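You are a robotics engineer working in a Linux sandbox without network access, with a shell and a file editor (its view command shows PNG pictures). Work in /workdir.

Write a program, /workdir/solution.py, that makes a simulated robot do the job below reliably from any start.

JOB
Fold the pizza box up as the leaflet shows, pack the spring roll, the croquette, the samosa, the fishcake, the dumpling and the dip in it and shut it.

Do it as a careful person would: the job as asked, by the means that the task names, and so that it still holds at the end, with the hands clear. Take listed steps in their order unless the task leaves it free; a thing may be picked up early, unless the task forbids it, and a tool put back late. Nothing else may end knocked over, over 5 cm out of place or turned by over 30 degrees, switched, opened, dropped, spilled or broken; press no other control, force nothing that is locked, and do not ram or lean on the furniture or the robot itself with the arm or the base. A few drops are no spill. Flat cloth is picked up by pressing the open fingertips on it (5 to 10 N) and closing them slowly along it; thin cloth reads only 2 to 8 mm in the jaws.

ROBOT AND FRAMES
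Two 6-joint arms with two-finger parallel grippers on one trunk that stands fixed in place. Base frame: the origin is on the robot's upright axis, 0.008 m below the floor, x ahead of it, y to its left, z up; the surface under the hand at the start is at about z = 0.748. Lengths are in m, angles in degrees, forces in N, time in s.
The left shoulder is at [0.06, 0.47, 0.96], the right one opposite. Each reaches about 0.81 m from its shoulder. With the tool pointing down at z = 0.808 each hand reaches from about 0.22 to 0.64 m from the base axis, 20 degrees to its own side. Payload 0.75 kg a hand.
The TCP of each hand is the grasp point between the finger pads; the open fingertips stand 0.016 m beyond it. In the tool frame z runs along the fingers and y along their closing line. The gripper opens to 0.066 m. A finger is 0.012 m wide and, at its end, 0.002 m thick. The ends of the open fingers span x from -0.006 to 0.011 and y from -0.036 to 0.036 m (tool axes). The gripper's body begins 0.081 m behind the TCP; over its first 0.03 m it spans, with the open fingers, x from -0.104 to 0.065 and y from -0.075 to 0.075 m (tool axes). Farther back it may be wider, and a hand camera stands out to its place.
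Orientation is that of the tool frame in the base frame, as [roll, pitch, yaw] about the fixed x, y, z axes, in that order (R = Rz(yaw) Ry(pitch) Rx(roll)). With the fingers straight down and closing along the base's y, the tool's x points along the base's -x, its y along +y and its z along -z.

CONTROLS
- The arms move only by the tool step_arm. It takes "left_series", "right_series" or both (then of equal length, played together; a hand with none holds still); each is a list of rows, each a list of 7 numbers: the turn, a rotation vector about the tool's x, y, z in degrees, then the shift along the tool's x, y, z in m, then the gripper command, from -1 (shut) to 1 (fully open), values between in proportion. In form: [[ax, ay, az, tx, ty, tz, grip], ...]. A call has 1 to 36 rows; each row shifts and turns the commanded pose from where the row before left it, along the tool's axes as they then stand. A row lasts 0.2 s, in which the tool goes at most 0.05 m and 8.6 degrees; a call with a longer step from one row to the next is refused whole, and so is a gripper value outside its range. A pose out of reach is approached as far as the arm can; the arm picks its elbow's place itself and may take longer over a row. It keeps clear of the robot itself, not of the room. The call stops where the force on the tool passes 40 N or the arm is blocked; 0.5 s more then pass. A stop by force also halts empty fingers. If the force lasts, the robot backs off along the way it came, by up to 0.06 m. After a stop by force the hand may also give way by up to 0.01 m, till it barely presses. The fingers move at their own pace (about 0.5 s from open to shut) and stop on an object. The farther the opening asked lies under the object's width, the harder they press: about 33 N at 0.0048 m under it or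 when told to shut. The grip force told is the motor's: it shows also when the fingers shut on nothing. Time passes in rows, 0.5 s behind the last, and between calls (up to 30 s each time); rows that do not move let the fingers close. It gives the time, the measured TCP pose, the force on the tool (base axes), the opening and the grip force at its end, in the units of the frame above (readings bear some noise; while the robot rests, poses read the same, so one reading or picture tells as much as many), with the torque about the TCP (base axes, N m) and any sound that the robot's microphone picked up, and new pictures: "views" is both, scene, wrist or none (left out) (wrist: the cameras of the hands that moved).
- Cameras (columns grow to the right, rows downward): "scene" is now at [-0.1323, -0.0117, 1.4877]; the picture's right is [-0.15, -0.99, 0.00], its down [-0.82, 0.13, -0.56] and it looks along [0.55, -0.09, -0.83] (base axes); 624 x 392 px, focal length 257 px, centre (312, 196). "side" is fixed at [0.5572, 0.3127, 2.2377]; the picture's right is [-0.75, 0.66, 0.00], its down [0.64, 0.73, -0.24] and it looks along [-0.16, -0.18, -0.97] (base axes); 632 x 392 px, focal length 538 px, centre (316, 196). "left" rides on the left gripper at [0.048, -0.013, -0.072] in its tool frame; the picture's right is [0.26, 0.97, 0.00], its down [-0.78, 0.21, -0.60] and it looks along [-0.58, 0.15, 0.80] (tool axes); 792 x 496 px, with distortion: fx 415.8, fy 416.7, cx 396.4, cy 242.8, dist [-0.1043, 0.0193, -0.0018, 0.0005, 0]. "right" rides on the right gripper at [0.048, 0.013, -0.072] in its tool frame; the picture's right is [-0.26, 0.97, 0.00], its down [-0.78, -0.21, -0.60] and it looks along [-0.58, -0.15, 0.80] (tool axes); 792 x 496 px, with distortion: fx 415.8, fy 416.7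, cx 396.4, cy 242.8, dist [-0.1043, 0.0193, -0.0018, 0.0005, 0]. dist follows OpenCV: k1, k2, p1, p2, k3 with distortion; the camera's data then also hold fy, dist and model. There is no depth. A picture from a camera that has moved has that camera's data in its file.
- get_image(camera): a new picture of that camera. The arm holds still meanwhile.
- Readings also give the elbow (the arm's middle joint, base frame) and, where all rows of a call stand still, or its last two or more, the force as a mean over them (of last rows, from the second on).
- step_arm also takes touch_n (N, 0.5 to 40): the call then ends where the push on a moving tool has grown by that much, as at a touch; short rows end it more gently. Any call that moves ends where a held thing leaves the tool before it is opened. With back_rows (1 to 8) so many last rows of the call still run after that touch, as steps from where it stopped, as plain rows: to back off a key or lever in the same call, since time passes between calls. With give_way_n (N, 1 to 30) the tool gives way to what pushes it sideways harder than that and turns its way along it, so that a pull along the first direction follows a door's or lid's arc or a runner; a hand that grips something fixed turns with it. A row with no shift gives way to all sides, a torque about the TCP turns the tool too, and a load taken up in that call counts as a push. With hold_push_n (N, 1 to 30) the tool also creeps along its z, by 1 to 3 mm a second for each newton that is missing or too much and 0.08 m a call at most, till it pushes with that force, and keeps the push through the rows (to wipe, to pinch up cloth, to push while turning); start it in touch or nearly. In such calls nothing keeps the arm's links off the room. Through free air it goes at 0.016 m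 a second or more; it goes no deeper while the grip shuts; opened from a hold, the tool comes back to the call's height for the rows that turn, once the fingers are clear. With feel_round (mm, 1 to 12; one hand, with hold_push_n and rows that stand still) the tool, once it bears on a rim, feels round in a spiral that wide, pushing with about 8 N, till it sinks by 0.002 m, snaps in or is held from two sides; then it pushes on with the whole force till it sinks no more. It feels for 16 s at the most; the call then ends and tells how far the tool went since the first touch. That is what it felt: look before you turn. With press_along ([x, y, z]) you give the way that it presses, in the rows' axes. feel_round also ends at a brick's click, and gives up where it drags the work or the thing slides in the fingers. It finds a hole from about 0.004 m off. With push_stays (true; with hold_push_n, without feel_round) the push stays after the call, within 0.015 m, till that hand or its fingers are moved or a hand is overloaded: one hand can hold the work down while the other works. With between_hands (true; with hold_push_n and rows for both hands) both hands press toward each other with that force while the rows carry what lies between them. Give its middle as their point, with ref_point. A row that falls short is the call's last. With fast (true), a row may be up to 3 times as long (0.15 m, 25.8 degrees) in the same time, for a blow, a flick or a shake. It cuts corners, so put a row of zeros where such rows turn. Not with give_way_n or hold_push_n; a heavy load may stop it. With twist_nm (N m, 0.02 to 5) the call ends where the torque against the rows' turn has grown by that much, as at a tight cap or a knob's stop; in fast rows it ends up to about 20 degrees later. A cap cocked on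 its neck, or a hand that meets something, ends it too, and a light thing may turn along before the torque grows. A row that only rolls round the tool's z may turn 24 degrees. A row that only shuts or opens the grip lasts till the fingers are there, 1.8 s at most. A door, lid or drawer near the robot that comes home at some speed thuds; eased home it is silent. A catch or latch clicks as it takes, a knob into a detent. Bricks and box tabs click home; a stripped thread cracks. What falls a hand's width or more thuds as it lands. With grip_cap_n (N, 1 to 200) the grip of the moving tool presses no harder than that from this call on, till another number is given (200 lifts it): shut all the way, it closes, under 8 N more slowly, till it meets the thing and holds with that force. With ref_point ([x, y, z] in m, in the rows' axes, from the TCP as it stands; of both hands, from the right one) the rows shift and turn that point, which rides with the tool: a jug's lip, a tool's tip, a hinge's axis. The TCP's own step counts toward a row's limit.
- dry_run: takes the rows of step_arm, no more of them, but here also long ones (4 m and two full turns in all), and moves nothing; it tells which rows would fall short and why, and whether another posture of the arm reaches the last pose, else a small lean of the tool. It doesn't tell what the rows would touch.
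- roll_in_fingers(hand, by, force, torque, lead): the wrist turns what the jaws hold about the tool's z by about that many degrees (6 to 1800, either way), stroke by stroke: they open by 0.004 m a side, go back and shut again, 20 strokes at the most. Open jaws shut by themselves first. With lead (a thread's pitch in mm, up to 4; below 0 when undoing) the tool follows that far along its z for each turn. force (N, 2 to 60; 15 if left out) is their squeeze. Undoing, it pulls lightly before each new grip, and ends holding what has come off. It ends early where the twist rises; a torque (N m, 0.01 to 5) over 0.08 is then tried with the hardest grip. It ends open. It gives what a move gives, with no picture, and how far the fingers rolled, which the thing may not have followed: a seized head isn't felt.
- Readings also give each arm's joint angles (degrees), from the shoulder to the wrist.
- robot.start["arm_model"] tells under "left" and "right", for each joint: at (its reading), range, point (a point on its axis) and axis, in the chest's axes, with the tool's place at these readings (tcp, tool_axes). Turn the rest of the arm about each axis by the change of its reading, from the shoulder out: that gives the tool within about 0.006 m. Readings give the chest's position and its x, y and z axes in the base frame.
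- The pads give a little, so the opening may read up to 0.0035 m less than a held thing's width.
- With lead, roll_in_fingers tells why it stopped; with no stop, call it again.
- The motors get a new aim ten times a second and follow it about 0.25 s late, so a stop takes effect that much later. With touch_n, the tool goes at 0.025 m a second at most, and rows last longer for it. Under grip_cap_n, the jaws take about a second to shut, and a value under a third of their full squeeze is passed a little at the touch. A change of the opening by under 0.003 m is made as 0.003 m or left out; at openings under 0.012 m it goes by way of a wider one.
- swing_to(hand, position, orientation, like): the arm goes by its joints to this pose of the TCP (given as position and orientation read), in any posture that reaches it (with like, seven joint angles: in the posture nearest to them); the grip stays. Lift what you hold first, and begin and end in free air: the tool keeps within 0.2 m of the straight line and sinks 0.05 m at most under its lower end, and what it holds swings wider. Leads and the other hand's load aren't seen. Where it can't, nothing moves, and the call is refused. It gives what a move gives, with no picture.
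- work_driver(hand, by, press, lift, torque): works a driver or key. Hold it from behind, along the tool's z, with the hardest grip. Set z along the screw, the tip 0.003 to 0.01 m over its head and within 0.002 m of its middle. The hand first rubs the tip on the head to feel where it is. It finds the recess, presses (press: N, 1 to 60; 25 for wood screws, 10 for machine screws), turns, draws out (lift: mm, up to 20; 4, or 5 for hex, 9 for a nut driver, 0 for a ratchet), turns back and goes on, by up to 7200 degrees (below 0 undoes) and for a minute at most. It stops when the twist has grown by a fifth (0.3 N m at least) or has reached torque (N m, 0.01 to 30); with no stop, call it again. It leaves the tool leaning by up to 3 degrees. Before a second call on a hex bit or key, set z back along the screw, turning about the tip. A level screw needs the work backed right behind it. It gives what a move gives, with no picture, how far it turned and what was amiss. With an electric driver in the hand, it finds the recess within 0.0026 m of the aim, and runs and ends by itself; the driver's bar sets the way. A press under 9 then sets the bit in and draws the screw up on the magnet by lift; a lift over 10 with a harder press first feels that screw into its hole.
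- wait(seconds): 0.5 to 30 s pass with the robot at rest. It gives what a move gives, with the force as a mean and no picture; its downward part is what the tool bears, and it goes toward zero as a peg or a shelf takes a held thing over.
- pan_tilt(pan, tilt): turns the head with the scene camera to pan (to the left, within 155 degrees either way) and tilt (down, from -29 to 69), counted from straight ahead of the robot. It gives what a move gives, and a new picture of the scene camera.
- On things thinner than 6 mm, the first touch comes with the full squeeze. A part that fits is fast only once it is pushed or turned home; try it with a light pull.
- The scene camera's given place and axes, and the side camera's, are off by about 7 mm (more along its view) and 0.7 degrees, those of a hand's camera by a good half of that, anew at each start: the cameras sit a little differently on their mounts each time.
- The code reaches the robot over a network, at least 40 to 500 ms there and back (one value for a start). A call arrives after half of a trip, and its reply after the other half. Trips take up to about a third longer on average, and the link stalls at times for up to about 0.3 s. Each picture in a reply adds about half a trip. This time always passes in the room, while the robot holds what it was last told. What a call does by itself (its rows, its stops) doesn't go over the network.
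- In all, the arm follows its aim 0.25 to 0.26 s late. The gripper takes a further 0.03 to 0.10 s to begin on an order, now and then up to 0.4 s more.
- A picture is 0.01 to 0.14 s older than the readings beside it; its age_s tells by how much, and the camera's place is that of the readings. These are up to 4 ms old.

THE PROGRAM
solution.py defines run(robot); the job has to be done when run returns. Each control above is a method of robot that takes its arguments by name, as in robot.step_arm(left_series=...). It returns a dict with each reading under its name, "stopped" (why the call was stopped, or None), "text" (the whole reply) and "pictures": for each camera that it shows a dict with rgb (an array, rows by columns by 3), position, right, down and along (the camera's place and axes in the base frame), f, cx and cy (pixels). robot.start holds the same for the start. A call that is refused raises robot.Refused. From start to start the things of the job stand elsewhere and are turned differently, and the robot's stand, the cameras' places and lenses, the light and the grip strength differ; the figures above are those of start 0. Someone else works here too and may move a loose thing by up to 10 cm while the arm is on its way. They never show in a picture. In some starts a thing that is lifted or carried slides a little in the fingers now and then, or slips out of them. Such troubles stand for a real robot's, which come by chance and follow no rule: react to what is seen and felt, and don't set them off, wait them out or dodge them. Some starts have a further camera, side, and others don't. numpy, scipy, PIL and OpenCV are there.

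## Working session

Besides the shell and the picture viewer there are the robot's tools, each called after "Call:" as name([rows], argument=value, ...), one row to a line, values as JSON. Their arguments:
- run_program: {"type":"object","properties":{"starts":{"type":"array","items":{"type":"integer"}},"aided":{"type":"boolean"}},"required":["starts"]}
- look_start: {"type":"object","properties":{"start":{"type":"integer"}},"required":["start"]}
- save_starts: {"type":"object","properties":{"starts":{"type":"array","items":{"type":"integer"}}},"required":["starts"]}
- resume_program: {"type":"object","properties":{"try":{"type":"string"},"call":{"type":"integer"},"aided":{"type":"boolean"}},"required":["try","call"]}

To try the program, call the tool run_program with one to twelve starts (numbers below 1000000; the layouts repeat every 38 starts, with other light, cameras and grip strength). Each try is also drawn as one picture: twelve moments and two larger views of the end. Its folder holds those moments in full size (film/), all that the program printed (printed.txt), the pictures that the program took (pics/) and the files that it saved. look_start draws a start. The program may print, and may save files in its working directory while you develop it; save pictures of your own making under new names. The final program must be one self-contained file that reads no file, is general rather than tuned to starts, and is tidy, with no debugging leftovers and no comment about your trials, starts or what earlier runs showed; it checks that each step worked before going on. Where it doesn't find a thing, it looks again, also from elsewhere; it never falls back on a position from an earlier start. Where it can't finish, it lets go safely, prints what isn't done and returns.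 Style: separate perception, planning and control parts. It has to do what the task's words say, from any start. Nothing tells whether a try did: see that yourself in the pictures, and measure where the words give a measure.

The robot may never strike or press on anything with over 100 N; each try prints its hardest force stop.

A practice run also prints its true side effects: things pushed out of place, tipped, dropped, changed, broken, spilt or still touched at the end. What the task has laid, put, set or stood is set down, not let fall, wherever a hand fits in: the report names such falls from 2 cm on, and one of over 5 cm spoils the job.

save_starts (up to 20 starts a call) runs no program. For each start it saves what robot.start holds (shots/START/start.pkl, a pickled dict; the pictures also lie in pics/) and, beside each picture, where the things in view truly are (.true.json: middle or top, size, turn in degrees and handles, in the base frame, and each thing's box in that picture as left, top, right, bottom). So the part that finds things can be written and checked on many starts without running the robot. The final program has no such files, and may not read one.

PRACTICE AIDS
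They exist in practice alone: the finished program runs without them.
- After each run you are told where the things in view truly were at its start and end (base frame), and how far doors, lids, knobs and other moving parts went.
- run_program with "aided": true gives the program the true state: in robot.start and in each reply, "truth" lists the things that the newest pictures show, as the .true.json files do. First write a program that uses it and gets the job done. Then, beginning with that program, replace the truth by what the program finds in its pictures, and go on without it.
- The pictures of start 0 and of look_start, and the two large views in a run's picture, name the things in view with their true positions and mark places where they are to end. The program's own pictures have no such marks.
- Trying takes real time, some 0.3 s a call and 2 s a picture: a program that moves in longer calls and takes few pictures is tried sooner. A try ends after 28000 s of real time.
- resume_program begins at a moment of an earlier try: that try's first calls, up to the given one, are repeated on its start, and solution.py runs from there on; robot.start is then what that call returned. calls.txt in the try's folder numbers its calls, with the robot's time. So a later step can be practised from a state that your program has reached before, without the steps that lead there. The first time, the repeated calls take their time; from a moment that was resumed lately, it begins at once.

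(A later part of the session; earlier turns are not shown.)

```bash
cd /workdir; cat src/f_bench.py src/z_dev.py
```

```text
# ===========================================================================
# Control: looking, travelling, holding and moving the box
# ===========================================================================

class Bench:
    """The robot at the table, with what it knows of the things there."""

    def __init__(self, robot):
        self.rig = Rig(robot)
        self.arms = self.rig.arms
        self.world = self.planner = None
        self.held = None  # the way in which a hand now holds the box still
        self.seen_at = None  # the readings at the last look
        self.doubt = {}  # for the creases that were worked since that look, the ranges in which their angles lie
        self.surveys = 0

    @property
    def box(self):
        return self.world.box

    def expect(self, angles):
        self.world.box = self.box.folded(angles)

    def survey(self):
        """Finds the things from high up, then calibrates arms and cameras on close views of them."""
        views = self.high_views()
        fingers = {side: match_fingers([view for view in views if view.camera == side]) for side in HANDS}
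        for view in views:
            view.hidden = view.robot_mask()
        learn_table_colour(views)
        world = find_things(views, TABLE_GUESS, 0.15)  # till they are calibrated, the views agree only roughly
        learn_table_colour(views, world)
        world = calibrate(views, fingers, world, (40, 30, 20, 10))
        world = calibrate(views, fingers, find_things(views, world.table_height), (15, 10, 6))
        for name in "board", "leaflet":
            dbg('share',name,'%.2f'%outline_share(views, world, name),'%.2f'%SCORES[name]) #DBG
            if outline_share(views, world, name) < 0.45:
                raise Setback(f"the {name} was not seen clearly")
        self.adopt(world)
        self.adopt(calibrate(views + self.close_views(), fingers, self.world, (30, 15, 8, 5)))
        learn_table_colour(views, self.world)
        self.world.table_map = map_table(views, self.world)
        self.world.foods = find_foods([view for view in views if view.camera != "left"], FOODS, place(self.world.board),
                                      0.16, self.world.table_height + BOARD_HEIGHT)
        surveyed = self.box.frame
        self.look(self.arms["left"])
        if not is_near(surveyed, self.box.frame, 0.012, 4):
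            raise Setback("the blank does not lie where it was first seen")

    def high_views(self):
        """Views over the whole table, each time from somewhat other places."""
        views = []
        for side in reversed(HANDS):
            arm = self.arms[side]
            self.rig.calibration.offsets[side] = np.zeros(6)
            for q in joints_for(side, survey_poses(side, self.surveys)):
                arm.follow(joint_line(arm.joints, q), gap=FULL_GAP)
                views += self.rig.views([side])
        self.surveys += 1
        return views + self.rig.views(["scene"])

    def close_views(self):
        views = []
        targets = [place(self.world.board), *apply(self.box.frame, [(x, y, 0) for x in (-0.07, 0.07) for y in (-0.13, 0.15)])]
        for side, arm in self.arms.items():
            stances = self.viewpoints(arm, targets[side == "left":], 0.22)
            for q in sorted(most_varied(stances, [arm.joints], 5), key=lambda q: -q[5] * SIGN[side]):
                self.travel(arm, forward(side, q))
                views += self.rig.views([side])
            self.rest(arm)
        return views

    def adopt(self, world):
        self.world, self.planner = world, Planner(world, self.rig.calibration)

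    def viewpoints(self, arm, targets, distance, tilts=(-15, 5, 25)):
        return self.planner.viewpoints(arm.side, self.arms[OTHER[arm.side]].balls, targets, distance, tilts)

    def travel(self, arm, pose, gap=None):
        route = self.planner.route(arm.side, arm.joints, joints_for(arm.side, pose), max(arm.gap, gap or 0),
                                   self.arms[OTHER[arm.side]].balls)
        arm.follow(route, gap=gap)
        arm.take_bearings()

    def rest(self, arm):
        pose = self.planner.rest_pose(arm.side)
        if np.linalg.norm(place(pose) - place(arm.aim)) > 0.005:
            self.travel(arm, pose, FULL_GAP)

    def rest_arms(self):
        for arm in self.arms.values() if self.world else ():
            self.rest(arm)

    def look(self, arm, roam=True):
        """Finds the box anew, and the angles of the creases in doubt; if need be, the arm looks from elsewhere."""
        views, stances = self.rig.views([arm.side, OTHER[arm.side], "scene"]), [arm.joints]
        while True:
            try:
                self.world.update_box(track_box(views, self.world, self.doubt))
                self.seen_at, self.doubt = self.rig.reply, {}
                return
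            except Setback:
                targets = [place(self.box.crease(name, 0)) for name in self.doubt] or [place(self.box.frame)]
                fresh = most_varied(self.viewpoints(arm, targets, 0.28), stances, 1)
                if not roam or not fresh or len(stances) > 3:
                    raise
            stances += fresh
            self.travel(arm, forward(arm.side, stances[-1]), FULL_GAP)
            views = self.rig.views([arm.side, "scene"]) + [view for view in views if view.camera in HANDS]

    def glance(self, arm):
        """Finds the box's place anew, if that can be done from where the hands are."""
        with suppress(Setback):
            self.world.update_box(track_box(self.rig.views([arm.side, "scene"]), self.world, {}))

    def stand_back(self, arm):
        """Rests the arms and looks. Rough angles from the head camera first let them find their way round the box."""
        self.world.box = search_angles(self.rig.views(["scene"]), self.box, self.doubt)
        self.rest(arm)
        if self.held is None:
            self.rest_arms()
        self.look(arm)

    def let_go(self):
        """Both hands stop pushing, open a little and draw back from whatever they touch; the one that holds goes last."""
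        for arm in sorted(self.arms.values(), key=lambda arm: arm.force.any()):
            with suppress(Setback):
                arm.let_go(arm.gap + 0.02 * (arm.gap > EMPTY_GAP))
                if self.world and place(arm.aim)[2] < self.world.table_height + 0.27:
                    arm.back_off(0.03)
                    arm.back_off(0.04)
        self.held = None

    def hover(self, way):
        """Brings a hand to the start of a way and looks from there; tells whether the box was where it was expected."""
        arm, expected = self.arms[way.side], self.box.frame @ way.keys[0]
        if self.seen_at is not self.rig.reply or not is_near(arm.aim, expected):
            self.travel(arm, expected, way.gap)
            self.look(arm)
            if not is_near(self.box.frame @ way.keys[0], expected):
                return False
            if not is_near(arm.aim, expected):
                self.travel(arm, expected, way.gap)
        return True

    def get_ready(self, task):
        """Brings the box to where the task can be done and the hands to their starts; gives the option chosen."""
        least = EASILY
        for _ in range(6):
            option = self.planner.choose(task, self.held, least)
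            if option is None:
                self.move_box([task, *folds_left(self.box)])
                least = BARELY
                continue
            work, hold = option[0], next((way for way in option if way.press), None)
            if hold is not self.held:
                self.release_hold()
            if hold is None:
                self.rest(self.arms[OTHER[work.side]])
            if (hold is self.held or self.take_hold(hold)) and self.hover(work):
                return option
        raise Setback("the box could not be brought to a place where the hands can work on it")

    def take_hold(self, way):
        arm = self.arms[way.side]
        self.rest(self.arms[OTHER[way.side]])
        if not self.hover(way):
            return False
        start, pose = self.box.frame @ way.keys[:2]
        arm.move(start, pose @ shift(z=-0.008), gap=way.gap)
        arm.settle(0.002)
        arm.move(pose, metres=0.004)
        if way.gap < FULL_GAP:
            arm.shut(FULL_SQUEEZE)
        arm.press(-way.press * Z)
        self.held = way
        return True

    def release_hold(self):
        if self.held:
            way, self.held = self.held, None
            arm = self.arms[way.side]
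            arm.let_go(way.gap)
            arm.move(arm.aim @ inverse(way.keys[1]) @ way.keys[0])

    def slip_under(self, arm, path, hinge, degrees):
        """The holding hand tips the box about a line across it, so that the other one gets under an edge that lay flat."""
        holder, axis = self.arms[self.held.side], self.box.frame @ shift(y=hinge)
        level = holder.aim
        arm.move(shift(z=0.008) @ path[0], gap=0, squeeze=10)
        arm.settle()
        holder.stay(2, push=0)
        holder.move(*[axis @ turn(X, degrees) @ inverse(axis) @ level] * 3, metres=0.005, degrees=1.5)
        snap(holder.side,'scene') #DBG
        arm.move(*path, metres=0.005)
        snap(arm.side,'scene') #DBG
        holder.move(level, metres=0.005, degrees=1.5)
        holder.press(-self.held.press * Z)

    def grip_side(self, way, radius):
        """Grips a side from above; where it leans out, the closing jaws stand it up."""
        arm, name = self.arms[way.side], way.pose.args[0]
        outward = self.box.crease(name, self.box.angles[name])[:3, 0] * (1, 1, 0) * (WALL_HEIGHT + radius) / 2
        above, astride = shift(*outward) @ way.pose(self.box, 90, radius, [0.075 - radius, 0])
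        arm.move(above, above, gap=0.04 + np.linalg.norm(outward))
        arm.move(astride)
        arm.settle(0.002)
        arm.move(way.pose(self.box, 90, radius), metres=0.005, gap=0, squeeze=15)
        arm.grip_card()

    def move_box(self, tasks):
        """Slides the box to a place that suits the tasks, holding it by a side or pressing on its floor."""
        self.release_hold()
        way, path = self.planner.find_move(tasks)
        if is_near(path[0], path[-1], 0.006, 2):
            return
        sides = [] if way in slide_ways() else standing_sides(self.box)
        arm = self.arms[way.side]
        self.rest(self.arms[OTHER[way.side]])
        if not self.hover(way):
            return
        self.doubt = {name: (20, 100) for name in sides if self.box.angles["front wall"] < 70}
        if sides:
            self.grip_side(way, 0.025)
        else:
            arm.move(way.pose(self.box, 0.07, 0.012, 0), gap=way.gap)
            arm.move(way.pose(self.box, 0.07, CARD / 2, 0), metres=0.004)
            arm.press(-6 * Z)
        grip = inverse(self.box.frame) @ arm.aim
        arm.move(*path[1:] @ grip, metres=0.01, degrees=2.5)
        self.world.update_box(self.box.placed(path[-1]))
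        if sides:
            arm.settle(0.002)
        arm.let_go(max(arm.gap, 0.03))
        arm.move(path[-1] @ way.keys[0])
        self.look(arm)



# ---- development harness ----
import pickle, builtins, time, traceback, sys
np.set_printoptions(precision=3, suppress=True, linewidth=200)
class Log:
    def __init__(s,robot):
        s.robot=robot; s.log=[]; s.start=robot.start; s.Refused=robot.Refused; s.T={}; s.age={}; s.add('start',{},robot.start)
    def add(s,n,k,r):
        s.log.append((n,k,{a:(b if a!='pictures' else {c:{x:y for x,y in p.items() if x!='rgb'} for c,p in b.items()}) for a,b in r.items() if a!='text'}))
        for c,p in r.get('pictures',{}).items():
            p['file']='c%04d_%s.jpg'%(s.n(),c); cv2.imwrite(p['file'],p['rgb'][...,::-1],[cv2.IMWRITE_JPEG_QUALITY,95,cv2.IMWRITE_JPEG_SAMPLING_FACTOR,cv2.IMWRITE_JPEG_SAMPLING_FACTOR_444])
        if n=='step_arm': s.T={}
        for t in r.get('truth',[]) if r.get('pictures') else []: s.T[t['name'].replace('pizza box ','').replace('left','near').replace('right','far').replace('lid wing','wing')]=t
        if r.get('stopped'): dbg('STOPPED',r['stopped'][:110])
        if r.get('heard'): dbg('HEARD',r['heard'])
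        for a in r:
            if 'leant' in a or 'out of reach' in a: dbg('NOTE',a,r[a])
    def n(s): return len(s.log)-1+CALL0
    def __getattr__(s,n):
        if n.startswith('__'): raise AttributeError(n)
        def f(**k):
            if TAPE and s.n()<TAPE['upto']:
                n0,k0,r=TAPE['log'][s.n()+1-TAPE['n0']]; assert n0==n,(s.n(),n0,n)
                for h in k:
                    if 'series' in h and (np.shape(k[h])!=np.shape(k0.get(h)) or abs(np.subtract(k[h],k0[h])).max()>1e-4): dbg('TAPE differs')
                r=dict(r,pictures={c:dict(p,rgb=cv2.imread(TAPE['dir']+'/c%04d_%s.jpg'%(s.n()+1,c))[...,::-1]) for c,p in r.get('pictures',{}).items()})
            else: r=getattr(s.robot,n)(**k)
            s.add(n,k,r); return r
        return f
def dbg(*a): builtins.print('[%d]'%LOG.n() if LOG else '',*a,file=OUT or sys.stdout,flush=True)
def short(n): return ''.join(w[0] for w in n.split())+('g' if 'wing' in n else '')
def mm(v): return ' '.join(str(int(round(1e3*x))) for x in np.ravel(v))
class _P(pickle.Pickler):
    def persistent_id(s,o):
        if o is LOG and o is not None: return 'LOG'
        if (isinstance(o,type) or type(o) is type(dbg)) and globals().get(o.__name__) is o and o.__module__==Log.__module__: return o.__name__
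class _U(pickle.Unpickler):
    def persistent_load(s,i): return globals()[i]
def dump(name,state):
    with open(name,'wb') as f: _P(f).dump(state)
def load(name): return _U(open(name,'rb')).load()
def checkpoint(name,state): dump('ck_%s.pkl'%name.replace(' ','_'),(LOG.n(),state)); dbg('CK',name,'t=%d real=%d'%(state.rig.reply['clock'],time.time()-T0))
def light(v): return dict(camera=v.camera,joints=v.joints,gaps=v.gaps,picture={k:x for k,x in v.picture.items() if k!='rgb'})
def box_report(b,names=()):
    T=LOG.T; t=T.get('pizza box'); s='box %s y%.1f'%(mm(place(b.frame)[:2]),yaw_of(b.frame))
    if t: s+=' err %s %.1f t%g'%(mm(place(b.frame)-t['centre']),yaw_of(b.frame)-t['yaw'],t['tilt'])
    for n in PANELS:
        tv=T.get(n,{}).get('now')
        if n in names or (tv is not None and abs(tv-b.angles[n])>6): s+=' %s%s=%d'%('' if n in names else '!',short(n),round(b.angles[n]))+('' if tv is None else '/%d'%round(tv))
    return s
TAPE={}
def taped(): return TAPE and LOG.n()<TAPE['upto'] and 'truth' not in TAPE['log'][0][2]
def tape(d,upto):
    d='/workdir/runs/'+d; L=pickle.load(open(d+'/log.pkl','rb')); TAPE.update(dir=d,log=L,upto=upto,n0=load(d+'/ck_end.pkl')[0]-len(L)+1)
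    looks={l['n']:l['result'] for l in load(d+'/looks.pkl')[2]}; f=track_box
    def g(*a,**k):
        if LOG.n()>upto: return f(*a,**k)
        if looks[LOG.n()] is None: raise Setback('taped')
        return Box(*looks[LOG.n()])
    globals()['track_box']=g
def snap(*cams):
    if 'truth' not in LOG.start or taped(): return
    for c in cams: r=LOG.get_image(camera=c)
    t=LOG.T.get('pizza box'); R=[x for n,k,x in LOG.log if 'clock' in x and 'left_wrist_force' in x][-1]; h=cams[0]
    dbg('snap',*([mm(t['centre']),'y%g t%g'%(t['yaw'],t['tilt'])] if t else []),*['%s%d'%(short(n),round(LOG.T[n]['now'])) for n in PANELS if n in LOG.T and abs(LOG.T[n]['now'])>1],'F%d,%d,%d g%.1f'%(*R[h+'_wrist_force'],R[h+'_finger_gap']*1e3))
def fsnap(arm,name):
    if 'truth' not in LOG.start or taped(): return
    LOG.get_image(camera=arm.side); t=LOG.T.get(name); dbg('  ',name,*([mm(t['centre']),'y%g t%g'%(t['yaw'],t['tilt']),'in hand',mm(apply(inverse(arm.hand),t['centre']))] if t else []),'g%.1f f%.1f'%(arm.gap*1e3,arm.rig.reply[arm.side+'_finger_force']))
LOOKS=[]; FLOOKS=[]
def _foods(r,views,names,middle,reach,height,solids=()):
    a=(middle,reach,height,solids)
    FLOOKS.append(dict(views=[light(v) for v in views],names=list(names),args=a,truth=dict(LOG.T),result=r)); dump('flooks.pkl',FLOOKS); T=LOG.T
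    dbg('foods',len(FLOOKS)-1,*[n[:3]+'%d'%(100*SCORES.get(n,0))+(':none' if n not in r else ':?' if n not in T else ':'+mm((place(r[n])-T[n]['centre'])[:2]).replace(' ',',')) for n in names])
def wrap(owner,name,after):
    get,put=(owner.__getitem__,owner.__setitem__) if isinstance(owner,dict) else (partial(getattr,owner),partial(setattr,owner)); f=get(name)
    def g(*a,**k):
        try: r=f(*a,**k)
        except Setback as e:
            if LOG: after(e,*a,**k)
            raise
        if LOG: after(r,*a,**k)
        return r
    put(name,g)
def _track(r,views,world,ranges,*a,**k):
    bad=isinstance(r,Setback); LOOKS.append(dict(n=LOG.n(),views=[light(v) for v in views],frame=world.box.frame,angles=world.box.angles,ranges=ranges,truth=dict(LOG.T),result=None if bad else (r.frame,r.angles)))
    dbg('look',len(LOOKS)-1,*(('FAIL',r,box_report(world.box,ranges)) if bad else (box_report(r,ranges),)))
def _survey(r,b):
    if isinstance(r,Setback): return
    c=b.rig.calibration; T={t['name']:t for n,k,x in LOG.log for t in x.get('truth',[])}; LOG.T={'pizza box':T['pizza box']} if T else {}
    dbg('survey',box_report(b.box),'leaf',mm(place(b.world.leaflet)[:2]),round(yaw_of(b.world.leaflet)),'off',*[o.round(1) for o in c.offsets.values()],*[n[:2]+(str(round(1e3*np.linalg.norm((place(F)-T[n]['centre'])[:2]))) if n in T else '') for n,F in b.world.foods.items()])
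def _cal(r,views,*a): dump('survey.pkl',[light(v) for v in views])
wrap(globals(),'find_foods',_foods); wrap(globals(),'track_box',_track); wrap(globals(),'calibrate',_cal); wrap(globals(),'find_things',_cal); wrap(Bench,'survey',_survey)
def wayname(w): return w.side[0]+str([round(float(x),3) if not isinstance(x,str) else short(x) for x in w.pose.args]+[float(x) for x in w.pose.keywords.values()]).replace(' ','').replace("'",'').replace('.0,',',').replace('.0]',']')
wrap(Planner,'find_move',lambda r,*a:dbg('MOVE',*((r,) if isinstance(r,Setback) else (r[0] and wayname(r[0]),'to',mm(place(r[1][-1])[:2]),round(yaw_of(r[1][-1]))))))
wrap(Bench,'get_ready',lambda r,*a:isinstance(r,Setback) or dbg('ready',*[wayname(w) for w in r]))
wrap(Arm,'grip_card',lambda r,a:0.0012<a.gap<0.003 or dbg('grip gap',a.gap))
STEPS[0]=(STEPS[0][0],Bench.survey)
def exc(e): dbg('EXC',[(f.name,f.lineno) for f in traceback.extract_tb(e.__traceback__) if f.name not in('g','run','main','steps','see_through')],repr(e))
def steps(job,a,b=99):
    for i,(text,action) in list(enumerate(STEPS))[a:b]:
        if not see_through(job,text,action): dbg('GAVE UP',text); job.rest_arms(); return
        checkpoint(str(i),job); save(job)
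def save(job): pickle.dump(LOG.log,open('log.pkl','wb')); dump('looks.pkl',(job.rig.calibration,job.world,LOOKS))
LOG=OUT=None; CALL0=0; T0=time.time()
def run(robot):
    global LOG,OUT,CALL0,T0
    OUT=open('out.txt','w'); LOG=Log(robot); T0=time.time()
    if RESUME and robot.start['clock']>1:
        CALL0,job=min(map(load,RESUME),key=lambda c:sum(np.linalg.norm(np.subtract(c[1].rig.reply[h+'_position'],robot.start[h+'_position'])) for h in HANDS) if 'left_position' in robot.start else abs(c[1].rig.reply['clock']+1-robot.start['clock']))
    else: job=Bench(LOG)
    try: main(job)
    except Exception as e: exc(e)
    finally: save(job); checkpoint('end',job)
```

```bash
cd /workdir; sed -n 1,290p src/d_plan.py
```

```text
# ===========================================================================
# Planning: hand poses against the box
# ===========================================================================
# A spin of 1 or -1 picks one of the two ways round that the hand can take the same grip.

def pry_pose(name, along, skew, spin, box, inside, height, lean, gap):
    """One fingertip stands so far inside a crease; the other reaches out over the panel and is raised by the lean."""
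    return (Box(box.frame).crease(name, 0) @ shift(-inside, along, height) @ turn(-Y, lean) @ turn(Z, skew) @ shift(gap / 2)
            @ axes(-Z, spin * Y))


def grip_pose(name, along, pitch, spin, box, angle, radius, back=0.0):
    """The jaws lie on both faces of a panel folded by the angle; the fingers point at the crease, less the pitch.

    Where a wing is folded far, the hand leans away from the lid to leave the inner finger room.
    """
    lean = np.interp(angle, (120, 165), (0, -18 * np.sign(along) * (name in WINGS)))
    return box.crease(name, angle) @ shift(radius, along) @ turn(X, lean) @ turn(Z, pitch) @ shift(back) @ axes(-X, spin * Y)


def poke_pose(x, roll, box, y, z, lean, offset=0.0):
    """The hand leans toward the front about a point of the box frame; the jaws' middle lies the offset behind it."""
    return box.frame @ shift(x, y, z) @ turn(X, lean) @ shift(y=offset) @ turn(Z, roll) @ DOWN


def lid_point(wall, lid, reach):
    """y and z, in the box frame, of a point on the lid's outer face at a distance from its crease."""
    return place(BLANK.folded({"back wall": wall}).crease("lid", lid) @ shift(reach, 0, -CARD))[..., 1:].T


SIGHT = 18  # degrees off the fingers' direction at which a hand's camera has its clearest view


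def viewpoint(target, heading, tilt, distance):
    """Hand pose from which its camera looks at the target."""
    return (shift(*target) @ turn(Z, heading) @ turn(-Y, tilt + SIGHT) @ shift(z=distance) @ turn(Y, SIGHT) @ DOWN
            @ shift(*-place(CAMERA_MOUNT["left"]) * (1, 0, 1)))


def rest_poses(side, target):
    """Hand poses out of the other arm's way, with the target in sight."""
    spots = SHOULDER[side] + np.array([(0.23, -0.04, 0.08), (0.21, -0.04, 0.17), (0.16, 0.13, 0.17)]) * (1, SIGN[side], 1)
    x, y, z = (target - spots - 0.09 * Z).T
    heading, tilt = np.degrees([np.arctan2(y, x), np.arctan2(np.hypot(x, y), -z)])
    return flat_pose(*spots.T, heading) @ turn(-Y, np.clip(tilt - SIGHT, 0, 35)) @ DOWN


def survey_poses(side, variant):
    spots = {"left": [(0.36, 0.19, -8, 25), (0.3, 0.2, 0, 0), (0.34, 0.28, 60, 0), (0.3, 0.42, 0, 0), (0.34, 0.45, -90, 0)],
             "right": [(0.26, -0.16, 0, 0), (0.29, -0.35, 40, 0), (0.39, -0.36, 90, 0)]}
    x, y, yaw, tilt = np.transpose(spots[side])
    return flat_pose(x, y, 1.04 + 0.012 * variant, yaw + 6 * variant) @ turn(-Y, tilt) @ DOWN


# ===========================================================================
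# Planning: the ways in which each piece of work can be done
# ===========================================================================
# A task is a list of options. An option is a tuple of ways that are all needed, the working hand's first.

BLANK = Box(SAME)
TRAY = BLANK.folded(dict.fromkeys(SIDES + EARS + FRONT, 90))
OVERFOLD = dict.fromkeys(SIDES, 141) | dict.fromkeys(EARS, 160) | dict.fromkeys(WINGS, 172)
SIDE_GRIP = 0.019  # how near to a side's crease the fingertips have to be for the jaws to bend it


def pressed(side, poses, share=1.0):
    """Where the command of a hand lies that bears down at these poses: the farther out, the softer is the arm."""
    reach = np.linalg.norm((place(poses) - SHOULDER[side])[..., :2], axis=-1)
    return shift(z=-np.interp(reach, (0.2, 0.48), (0.001, 0.02)) * share) @ poses


class Way:
    """One hand's part in a task.

    It has a pose function and, in the box frame, key poses (the first in free air), how hard it bears down at each,
    points that the card sweeps, points that need the table under them, and how far the work may shove the box along x.
    A hand that holds the box still does so at the second key pose, pressing down with some newtons.
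    """

    def __init__(self, side, pose, keys, gap, cost=0.0, sweep=(), footing=(), press=0, shove=0.0, bearing=0.0):
        self.side, self.pose, self.keys, self.gap, self.cost, self.press = side, pose, np.array(keys), gap, cost, press
        self.sweep, self.footing = np.reshape(sweep, (-1, 3)), np.reshape(footing, (-1, 3))
        self.shove, self.bearing = shove, bearing


def sweep_of(box, name, angles):
    """Points that the card passes through as a crease is folded."""
    return np.vstack([apply(box.folded({name: np.array(angles)}).panel_frame(part), at_height(PANELS[part].outline, 0))
                      .reshape(-1, 3) for part in carried_by([name])])


def side_by_side(works, holds):
    """Those pairs of a working and a holding way whose hands keep clear of each other."""
    def apart(work, hold):
        spans = hand_balls(work.keys, work.gap)[:, :, None] - hand_balls(hold.keys[1], hold.gap)
        return (np.linalg.norm(spans, axis=-1) - HAND_BALLS[:, 3] - HAND_BALLS[:, 3:]).min()

    return [(work, hold) for work, hold in product(works, holds) if work.side != hold.side and apart(work, hold) > 0.015]


@cache
def pry_task(name, alongs=(0, -0.04, 0.04, -0.07, 0.07), skew=0):
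    options = []
    for side, along, spin in product(HANDS, alongs, (1, -1)):
        pose = partial(pry_pose, name, along, skew, spin)
        keys = [pose(BLANK, *key, FULL_GAP) for key in
                ((-0.02, 0.095, -8), (0.012, 0.05, -5), (0.012, 0.004, -5), (0.012, 0, 0), (0.012, 0, 30))]
        pin = place(pose(BLANK, 0.012, 0, 0, 0))
        options.append((Way(side, pose, keys, FULL_GAP, 2 * abs(along), sweep_of(BLANK, name, [30]), pin,
                            shove=0.009 * (name == "near side"), bearing=(0, 0, 0.4, 1, 1)),))
    return options


def ear_root_task(ear):
    """Ways to pry a side up at the root of an ear, whose raised edge gives the finger a better hold.

    The hand stands askew, so that its other finger keeps out of the slit beside the ear.
    """
    side = PANELS[ear].parent
    end = PANELS[ear].crease[:3, 0] @ PANELS[side].crease[:3, 1]
    return pry_task(side, (0.1 * end,), 9 * end)


@cache
def ear_lift_task(side):
    return [lift + pry for ear in EARS if PANELS[ear].parent == side
            for lift, pry in product(pry_task(ear, (0,)), ear_root_task(ear))]


@cache
def side_fold_task(name):
    options = []
    for side, along, pitch, spin in product(HANDS, (0, -0.05, 0.05), (0, -20, 20), (1, -1)):
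        pose = partial(grip_pose, name, along, pitch, spin)
        keys = [*shift(0.015 * SIGN[name.split()[0]]) @ pose(BLANK, 90, [0.075, SIDE_GRIP]),
                *pose(BLANK, [85, 110, OVERFOLD[name]], SIDE_GRIP)]
        options.append((Way(side, pose, keys, FULL_GAP, abs(along) + abs(pitch) / 200),))
    return options


@cache
def carry_ways(name):
    ways = []
    for side, along, pitch, spin in product(HANDS, (0, -0.05, 0.05), (0, -30, 30), (1, -1)):
        pose = partial(grip_pose, name, along, pitch, spin)
        ways.append(Way(side, pose, pose(BLANK, 88, 0.025, [0.055, 0]), 0.045, abs(along) + abs(pitch) / 300))
    return ways


@cache
def pin_ways():
    """Ways to hold the blank still by pressing on a part that lies flat."""
    ways = []
    for side, y, lean in (("right", -0.125, 50), ("right", -0.135, 30), ("right", -0.19, 45), ("right", -0.2, 25),
                          ("left", 0.2, -25), ("left", 0.3, 0)):
        for x, roll in product((-0.07, 0, 0.07), (0, 90, 180, 270)):
            pose = partial(poke_pose, x, roll, y=y, lean=lean)
            ways.append(Way(side, pose, pose(BLANK, z=[0.05, CARD, -0.01]), 0.0, footing=(x, y, 0), press=8))
    return ways


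def twist_ways(box, name, start, sides, radius, height, slants):
    """Ways to grip an upright panel from above, at a height over the middle of its crease, and turn it."""
    up = PANELS[name].crease[:3, 1] @ PANELS[PANELS[name].parent].crease[:3, 0]
    ways = []
    for side, (rank, slant), spin in product(sides, enumerate(slants), (1, -1)):
        pose = partial(grip_pose, name, up * height, up * (90 - slant), spin, radius=radius)
        keys = [pose(box, start, back=0.045), *pose(box, np.linspace(start, OVERFOLD[name], 7))]
        ways.append(Way(side, pose, keys, 0.035 if name in WINGS else 0.045, rank / 20))
    return ways


@cache
def ear_task(name, start=0):
    return side_by_side(twist_ways(TRAY, name, start, HANDS, 0.04, 0.005, [0]), pin_ways())


def poke_ways(side, xs, rolls, keys, gap, sweep=(), footing=()):
    poses = [partial(poke_pose, x, roll) for x, roll in product(xs, rolls)]
    return [Way(side, pose, [pose(BLANK, *key) for key in keys], gap, 2 * abs(pose.args[0] - xs[0]), sweep, footing)
            for pose in poses]


@cache
def slide_ways():
    keys = [(0.07, 0.07, 0), (0.07, -0.008, 0)]
    return [way for side in HANDS
            for way in poke_ways(side, (0, -0.04, 0.04), (0, 180), keys, FULL_GAP, footing=(-0.04, 0.1, 0))]


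STANDING = 50  # the angle from which a side can be gripped from above


def standing_sides(box):
    return [name for name in SIDES if box.angles[name] > STANDING]


def moving_ways(box):
    """Groups of ways to move the box: taking it by a side, clear of the lid, or, till the ears are in, pressing on it."""
    lid = [solid for name, solid in zip(PANELS, box.placed(SAME).solids) if name in carried_by(["lid"])]
    carries = [way for name in standing_sides(box) for way in carry_ways(name)
               if min((solid.distance(hand_balls(way.keys, way.gap)) - HAND_BALLS[:, 3]).min() for solid in lid) > 0.01]
    slides = slide_ways() if max(box.angles[ear] for ear in EARS) < STANDING else []
    return [ways for ways in (carries, slides) if ways]


def hold_ways(side, name, ys, pitches, press):
    """Ways to hold the tray down by a side, the hand leaning toward the front by the pitch."""
    ways, s = [], SIGN[name.split()[0]]
    for y, pitch, spin in product(ys, pitches, (1, -1)):
        pose = partial(grip_pose, name, y * s, -pitch * s, spin)
        keys = [*pose(BLANK, 90, 0.03, [0.08, 0]), pose(BLANK, 90, 0.015)]
        ways.append(Way(side, pose, keys, 0.04, abs(y - ys[0]) + abs(pitch - pitches[0]) / 200,
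                        footing=(s * HALF_WIDTH, y, 0), press=press))
    return ways


WALL_TOP_EDGE = -0.1003  # y of the crease above the inner wall


@cache
def front_task():
    """The right hand rolls the front over while the left one holds the tray; then that one pinches and presses it home."""
    options = []
    for name, roll in zip(SIDES, (0, 180)):
        x = 0.068 * SIGN[name.split()[0]]
        wedges = poke_ways("right", [x], [roll], [(-0.228, 0.06, 30), (-0.222, 0.005, 32), (-0.207, 0.005, 38),
                                                  (-0.069, 0.045, 43, -0.026)], 0.0)
        pinches = poke_ways("left", [-x], [roll], [(WALL_TOP_EDGE, 0.085, 0), (-0.103, 0.006, 0)], 0.062)
        presses = poke_ways("left", (0, -0.04, 0.04), (90, 270), [(WALL_TOP_EDGE, 0.1, 0), (WALL_TOP_EDGE, 0.03, 0)], 0.0)
        options += product(wedges, hold_ways("left", name, (0.04, 0), (0, -20, -35), 12), pinches, presses)
    return options


@cache
def tray_ways():
    return [way for name in SIDES for way in hold_ways("right", name, [-0.05], (35, 25, 45), 15)]


def lid_at(box, wall, lid):
    return box.folded({"back wall": wall, "lid": lid})


def behind_lid(wall, lid, flap):
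    """y, z and lean of shut fingers that get under the lid's edge, stand it up and go down behind it."""
    edge = PANELS["lid"].width + PANELS["lid flap"].width * max(np.cos(np.radians(flap)), 0)
    totals = np.linspace(max(wall + lid - 8, 2), max(wall + lid - 8, 93), 10)
    y, z = lid_point(wall, totals - wall, np.linspace(edge - 0.016, 0.185, 10))
    leans = np.interp(totals, (0, 25), (-42, -60))
    crease_y, crease_z = lid_point(wall, 90, 0)
    return [(y[0] + 0.04, max(z[0] + 0.02, 0.07), leans[0]), *zip(y, z, leans),
            (crease_y - 0.003, crease_z + 0.06, -60), (crease_y + 0.022, 0.035, -55), (0.185, 0.005, -48)]


BACK_WALL_PUSH = [(0.138, 0.005, -48), (0.137, 0.02, -48), (0.123, 0.032, -48), (0.11, 0.036, -48)]


def back_wall_ways(wall, lid, flap, xs=(0, -0.05, 0.05), more_keys=()):
    keys = [*behind_lid(wall, lid, flap), *BACK_WALL_PUSH, *more_keys]
    return poke_ways("left", xs, (0, 180), keys[:1] + keys[1:11:3] + keys[11:], 0.0,
                     sweep_of(TRAY.folded({"back wall": wall, "lid flap": flap}), "lid", np.linspace(lid, 90 - wall, 8)))


@cache
def back_wall_task(wall=0, lid=0, flap=0):
    return list(product(back_wall_ways(wall, lid, flap), tray_ways()))


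@cache
def wing_task(name, wall=35, lid=5, start=0):
    return list(product(twist_ways(lid_at(TRAY, wall, lid), name, start, ["left"], 0.037, 0.054, (15, 10, 5, 0, -10)),
                        tray_ways()))


FLAP_FOLD = [(18, 22, 90), (18, 22, 125), (18, 22, 90), (25, 33, 78)]  # angles of back wall, lid and flap


@cache
def flap_task(wall=35, lid=5, flap=0):
    wall, lid, flap = np.transpose([(wall, lid, flap)] * 2 + FLAP_FOLD + FLAP_FOLD[-1:])
    works = []
    for along, pitch, spin in product((0, -0.04, 0.04), (0, -15, 15), (1, -1)):
        pose = partial(grip_pose, "lid flap", along, pitch, spin, radius=0.025)
        keys = pose(lid_at(TRAY, wall, lid), flap, back=np.r_[0.045, np.zeros(len(flap) - 2), 0.045])
        works.append(Way("left", pose, keys, 0.05, 2 * abs(along) + abs(pitch) / 150))
    return list(product(works, tray_ways()))


LID_PUSH = [(0.123, 0.034, -70), (0.11, 0.036, -68), (0.11, 0.036, -36), (0.11, 0.036, -34)]  # the lower of the open fingers
BOX_STOP = [(-0.135, 0.1, 50), (-0.122, 0.042, 50), (-0.112, 0.042, 50)]
```

```bash
cd /workdir; sed -n 290,545p src/d_plan.py
```

```text
BOX_STOP = [(-0.135, 0.1, 50), (-0.122, 0.042, 50), (-0.112, 0.042, 50)]
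FLAP_TUCK = [(58, 25, 0.062), (74, 25, 0.062), (75, 32, 0.036), (83.5, 33, 0.03), (84, 15, 0.032), (84.5, 15, 0.06)]
LID_HOME = (90, 20, 0.06)


def tuck_key(lid, lean, gap, reach=0.172):
    """One fingertip lies on the lid, at that angle, near its edge; the other hangs over the edge, before the flap."""
    return *lid_point(90, lid, reach), lean, -gap / 2


@cache
def closing_task(wall=30, lid=5, flap=75):
    """The left hand pushes the lid over from behind while the right one stops the box and then tucks the flap in."""
    pushes = back_wall_ways(wall, lid, flap, [0], [(*key, -FULL_GAP / 2) for key in LID_PUSH])
    tucks = [tuck_key(*key) for key in (*FLAP_TUCK, LID_HOME)]
    return list(product(pushes, poke_ways("right", [0], (0, 180), BOX_STOP + tucks, 0.0)))


@cache
def lid_press_task():
    return [(way,) for way in poke_ways("right", [0], (0, 180), [tuck_key(*FLAP_TUCK[0]), tuck_key(*LID_HOME)], FULL_GAP)]


@cache
def reach_task(slot):
    """The right hand, which can get at the foods, gets to a place in the box."""
    poses = [flat_pose(*slot, [0.08, 0.01], yaw) @ turn(-Y, 25) @ DOWN for yaw in (60, 90, 120)]
    return [(Way("right", None, keys, 0.05),) for keys in poses]


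def folds_left(box):
    """The folding tasks that the box still needs, in their order."""
    needs = [(task(name), name, angle) for name in SIDES
             for task, angle in ((ear_lift_task, 7), (pry_task, STANDING), (side_fold_task, 68))]
    needs += [(ear_task(name), name, 60) for name in EARS]
    needs += [(front_task(), "front wall", 70), (back_wall_task(), "lid", 15)]
    needs += [(wing_task(name), name, 60) for name in WINGS] + [(flap_task(), "lid flap", 60)]
    return [task for task, name, angle in needs if box.angles[name] < angle]


# ===========================================================================
# Planning: choosing ways, places for the box and routes for the arms
# ===========================================================================

def joint_margin(q):
    return np.minimum(q - JOINT_LOW, JOINT_HIGH - q).min(-1)


def joint_line(start, goal):
    return np.linspace(start, goal, int(np.max(abs(goal - start) / (3.5, 3.5, 5, 6, 6, 6))) + 2)[1:]


def between_arms(balls, other_balls):
    spans = cdist(balls.reshape(-1, 3), other_balls).reshape(*balls.shape[:-1], len(other_balls))
    return ((spans - BALL_RADII).min(-1) - BALL_RADII).min(-1)


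EASILY, BARELY = 0.12, -0.15  # merits that will do: as a rule, and where there is no better place


class Planner:
    """Rates poses by their ease: 1 with room to spare, 0 at the limit of the joints or of the free space."""

    def __init__(self, world, calibration):
        self.world, self.calibration = world, calibration

    def things(self):
        """What stands on the table besides the box, each with the distance to keep from it."""
        world = self.world
        return [(LEAFLET.at(world.leaflet), 0.015), (BOARD.at(world.board), 0.004)] + [
            (FOOD_SOLIDS[name].at(frame), 0.006) for name, frame in world.foods.items()]

    @staticmethod
    def clearance(balls, things):
        """How much room an arm has to spare; its upper arm may come near the robot's body."""
        lower = len(BALL_RADII) - len(LINK_SHARES)
        spare = [(solid.distance(balls) - BALL_RADII).min(-1) - margin for solid, margin in things]
        spare += [(solid.distance(balls) - BALL_RADII)[..., :lower].min(-1) - 0.016 for solid in ROBOT_BODY]
        return np.min(spare, axis=0)

    def ease(self, side, poses, gap, things):
        q = joints_for(side, poses)
        balls = arm_balls(side, q, gap)
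        lowest = (balls[..., 2] - BALL_RADII)[..., 2 * len(FINGER_BALLS):].min(-1)
        room = np.minimum(self.clearance(balls, things), lowest - np.minimum(self.world.table_height, poses[..., 2, 3]))
        return np.minimum(np.minimum(joint_margin(q - self.calibration.offsets[side]) / 10, 1), room / 0.02)

    def on_map(self, layer, points):
        return map_coordinates(self.world.table_map[layer], np.moveaxis(TABLE_GRID.cells(points), -1, 0), order=1, cval=-1)

    def card_room(self, points):
        """How far the card is from touching something."""
        solids = [*ROBOT_BODY, LEAFLET.at(self.world.leaflet), BOARD.at(self.world.board @ shift(z=0.02))]
        return np.min([solid.distance(points).min(-1) for solid in solids], axis=0)

    def shove_ease(self, shove, frames):
        """Want of room beyond the box speaks against a place, but does not rule it out."""
        corners = sweep_of(self.world.box.placed(SAME), "floor", [0])
        room = self.card_room(apply(frames, corners[corners[:, 0] > HALF_WIDTH] + shove * X))
        return np.maximum((room - 0.004) / 0.015, 0.9 * BARELY)

    def way_ease(self, way, frames):
        poses = pressed(way.side, frames[:, None] @ way.keys, way.bearing)
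        q = joints_for(way.side, poses)
        # The wrist must not come straight between two key poses either.
        least_bend = np.minimum(q[:, 1:, 4], q[:, :-1, 4]) * np.cos(np.radians(np.diff(q[..., 3]) / 2))
        margins = np.hstack([joint_margin(q - self.calibration.offsets[way.side]), least_bend - JOINT_LOW[4]])
        ease = np.minimum(margins.min(1) / 10, 1)
        ease[abs(np.diff(q, axis=1)).max((1, 2)) > 170] = -1
        able = ease > BARELY
        if able.any():
            poses = poses[able]
            limits = [self.ease(way.side, poses, way.gap, self.things()).min(1)]
            limits += list((self.on_map(0, apply(frames[able], way.footing)).T - 0.006) / 0.02)
            if len(way.sweep):
                limits.append((self.card_room(apply(frames[able], way.sweep)) - 0.004) / 0.015)
            ease[able] = np.min(limits, axis=0)
        return ease

    def rate(self, task, frames):
        """The merit of each option with the box at each frame; it is negative where the option can't be done."""
        ways = set().union(*task)
        shove = max(way.shove for way in ways)
        most = self.shove_ease(shove, frames) if shove else 1
        eases = {way: np.minimum(self.way_ease(way, frames), most) for way in ways}
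        return np.array([np.min([eases[way] for way in option], axis=0) * (1 - sum(way.cost for way in option))
                         for option in task])

    def choose(self, task, held=None, least=EASILY):
        """The best option with the box where it is, if possible one that keeps the held way; None without any."""
        merits = self.rate(task, self.world.box.frame[None])[:, 0]
        best = np.argmax(merits + [held in option and merit > 0.2 for option, merit in zip(task, merits)])
        return task[best] if merits[best] > least else None

    def sides_in_order(self):
        """The side that is begun or easier to get at comes first; the far one if the blank has to be moved anyway."""
        def readiness(name):
            merits = [self.rate(task(name), box.frame[None]).max() for task in (ear_lift_task, pry_task)]
            return box.angles[name] // 7 + max(min(merits), EASILY + 0.01 * (name == "far side"))

        box = self.world.box
        return sorted(SIDES, key=readiness, reverse=True)

    def box_room(self, frames):
        """How much room the box has to spare at each frame, both to other things and on the table."""
        box = self.world.box.placed(SAME)
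        rim = np.flatnonzero(RIM_PARTS < len(PANELS))[::4]
        outline = np.vstack([moved(box.frames[RIM_PARTS[rim]], RIM_POINTS[rim]), sweep_of(box, "floor", [0])])
        outline = apply(frames, outline[(abs(outline[:, 0]) > 0.09) | (abs(outline[:, 1]) > 0.1)])
        floor = apply(frames, at_height(0.8 * PANELS["floor"].outline, 0))
        return np.min([self.card_room(outline) - 0.012, self.on_map(1, outline).min(-1) - 0.012,
                       self.on_map(0, floor).min(-1), self.on_map(0, moved(frames, box.centre_of_mass)) - 0.05], axis=0)

    def place_scores(self, tasks, frames, least):
        """A place has to serve the first task, and is the better the more of the following ones it serves too."""
        room, scores = self.box_room(frames), 0
        merit = np.where(room > 0, 0.5 + room / 0.02, 0.1 + room / 0.04)
        for rank, task in enumerate(tasks):
            able = merit > least
            if able.any():
                merit[able] = np.minimum(merit[able], self.rate(task, frames[able]).max(0))
            scores += np.where(merit > least, np.minimum(merit, 0.7) * (1 if rank else 3), 0 if rank else -np.inf)
        return scores

    def good_places(self, tasks, spacing, least, may_turn):
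        """Steps in x, y and yaw to places for the tasks, the best and nearest first."""
        now = self.world.box.frame
        yaws = np.arange(-48, 49, spacing * 640) if may_turn else yaw_of(now)
        x, y, yaw = np.reshape(np.meshgrid(np.arange(0.25, 0.6, spacing), np.arange(-0.1, 0.5, 0.0125), yaws), (3, -1))
        frames = flat_pose(x, y, now[2, 3], yaw)
        steps = np.column_stack([x - now[0, 3], y - now[1, 3], yaw - yaw_of(now)])
        scores = -2 * np.hypot(steps[:, 0], steps[:, 1]) - abs(steps[:, 2]) / 200
        scores += np.concatenate([self.place_scores(tasks, frames[i:i + 1000], least) for i in range(0, len(frames), 1000)])
        return steps[np.argsort(-scores)[:min(np.isfinite(scores).sum(), 100)]]

    def find_move(self, tasks):
        """The way to move the box to a good place for the tasks, or else part of the way there, and its frames as it goes."""
        now, even = self.world.box.frame, np.linspace(0, 1, 11)
        best_way, best_path = None, now[None]
        early, late = np.minimum(2 * even, 1), np.maximum(2 * even - 1, 0)
        timings = [(even, even, even), *product((late, early), (early, late), (even, early, late))]
        for (spacing, least), ways in product([(0.0125, EASILY), (0.00625, BARELY)], moving_ways(self.world.box)):
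            for step, timing in product(self.good_places(tasks, spacing, least + 0.1, ways != slide_ways()), timings):
                dx, dy, turned = step[:, None] * timing
                path = shift(dx, dy) @ now @ turn(Z, turned)
                room = self.box_room(path)
                if room.min() > min(room[0], room[-1], -0.002) - 0.002:
                    merits = np.minimum.accumulate(self.rate([(way,) for way in ways], path), axis=1)
                    reached = np.sum(merits.max(0) > least)
                    if reached > len(best_path):
                        best_way, best_path = ways[merits[:, reached - 1].argmax()], path[:reached]
                    if reached == len(path):
                        return best_way, best_path
        return best_way, best_path

    def route(self, side, start, goal, gap, other_balls):
        """Joint angles from start to goal that keep the arm clear of everything."""
        table = Solid(np.array([[0, 0, 1, -self.world.table_height]]))
        things = [(solid, 0) for solid in [table, *self.world.box.solids, *[solid for solid, _ in self.things()]]]

        def room(q):
            balls = arm_balls(side, q, gap)
            return np.minimum(self.clearance(balls, things), between_arms(balls, other_balls))

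        if room(joint_line(start, goal)).min() > 0.03:
            return joint_line(start, goal)
        ends = np.array([start, goal])
        hands, least_room = forward(side, ends), min(0.004, *room(ends)) - 0.003
        away = shift(*0.1 * unit((place(hands) - place(self.world.box.frame)) * (1, 1, 0)).T)
        raised = [*shift(z=[0.03, 0.07, 0.12, 0.2, 0.3])[:, None] @ hands, *shift(z=[0.02, 0.2])[:, None] @ away @ hands,
                  hands @ shift(z=-0.07)]
        raised = joints_for(side, np.concatenate(raised))
        drawn_in = [np.r_[q[0], bend, q[3:]] for q in ends for bend in ((-20, 90), (-10, 60), (-25, 120))]
        nodes = np.vstack([ends, raised[joint_margin(raised) > 0], drawn_in])
        costs = np.zeros((len(nodes), len(nodes)))
        for i, j in combinations(range(len(nodes)), 2):
            rooms = room(joint_line(nodes[i], nodes[j]))
            if rooms.min() > least_room:
                costs[i, j] = np.sum(1 + (np.maximum(0.04 - rooms, 0) / 0.012) ** 4)
        _, toward_goal = shortest_path(costs, directed=False, indices=1, return_predecessors=True)
        if toward_goal[0] < 0:
            raise Setback(f"the {side} arm has no free route")
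        path, node = [], 0
        while node != 1:
            path += list(joint_line(nodes[node], nodes[toward_goal[node]]))
            node = toward_goal[node]
        return path

    def rest_pose(self, side):
        poses = rest_poses(side, place(self.world.box.frame))
        things = self.things() + [(solid, 0.01) for solid in self.world.box.solids]
        return poses[np.minimum(self.ease(side, poses, FULL_GAP, things), 0.5).argmax()]

    def viewpoints(self, side, other_balls, targets, distance, tilts):
        """Joint angles at which a hand's camera looks at one of the targets from free space."""
        heading, tilt = np.reshape(np.meshgrid(np.arange(0, 360, 30), tilts), (2, -1))
        poses = np.concatenate([viewpoint(target, heading, tilt, distance) for target in targets])
        things = self.things() + [(solid, 0.02) for solid in self.world.box.solids]
        q = joints_for(side, poses)
        return q[(self.ease(side, poses, FULL_GAP, things) > 0.9) & (between_arms(arm_balls(side, q, FULL_GAP), other_balls) > 0.04)]


def most_varied(stances, taken, count):
    """Picks joint angles that differ as much as can be from those taken and from each other."""
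    picked = []
    while len(picked) < min(count, len(stances)):
        weights = np.array([1.5, 1.5, 1, 1.5, 1.5, 0.5])
        picked.append(stances[cdist(stances * weights, (taken + picked) * weights).min(1).argmax()])
    return picked
```

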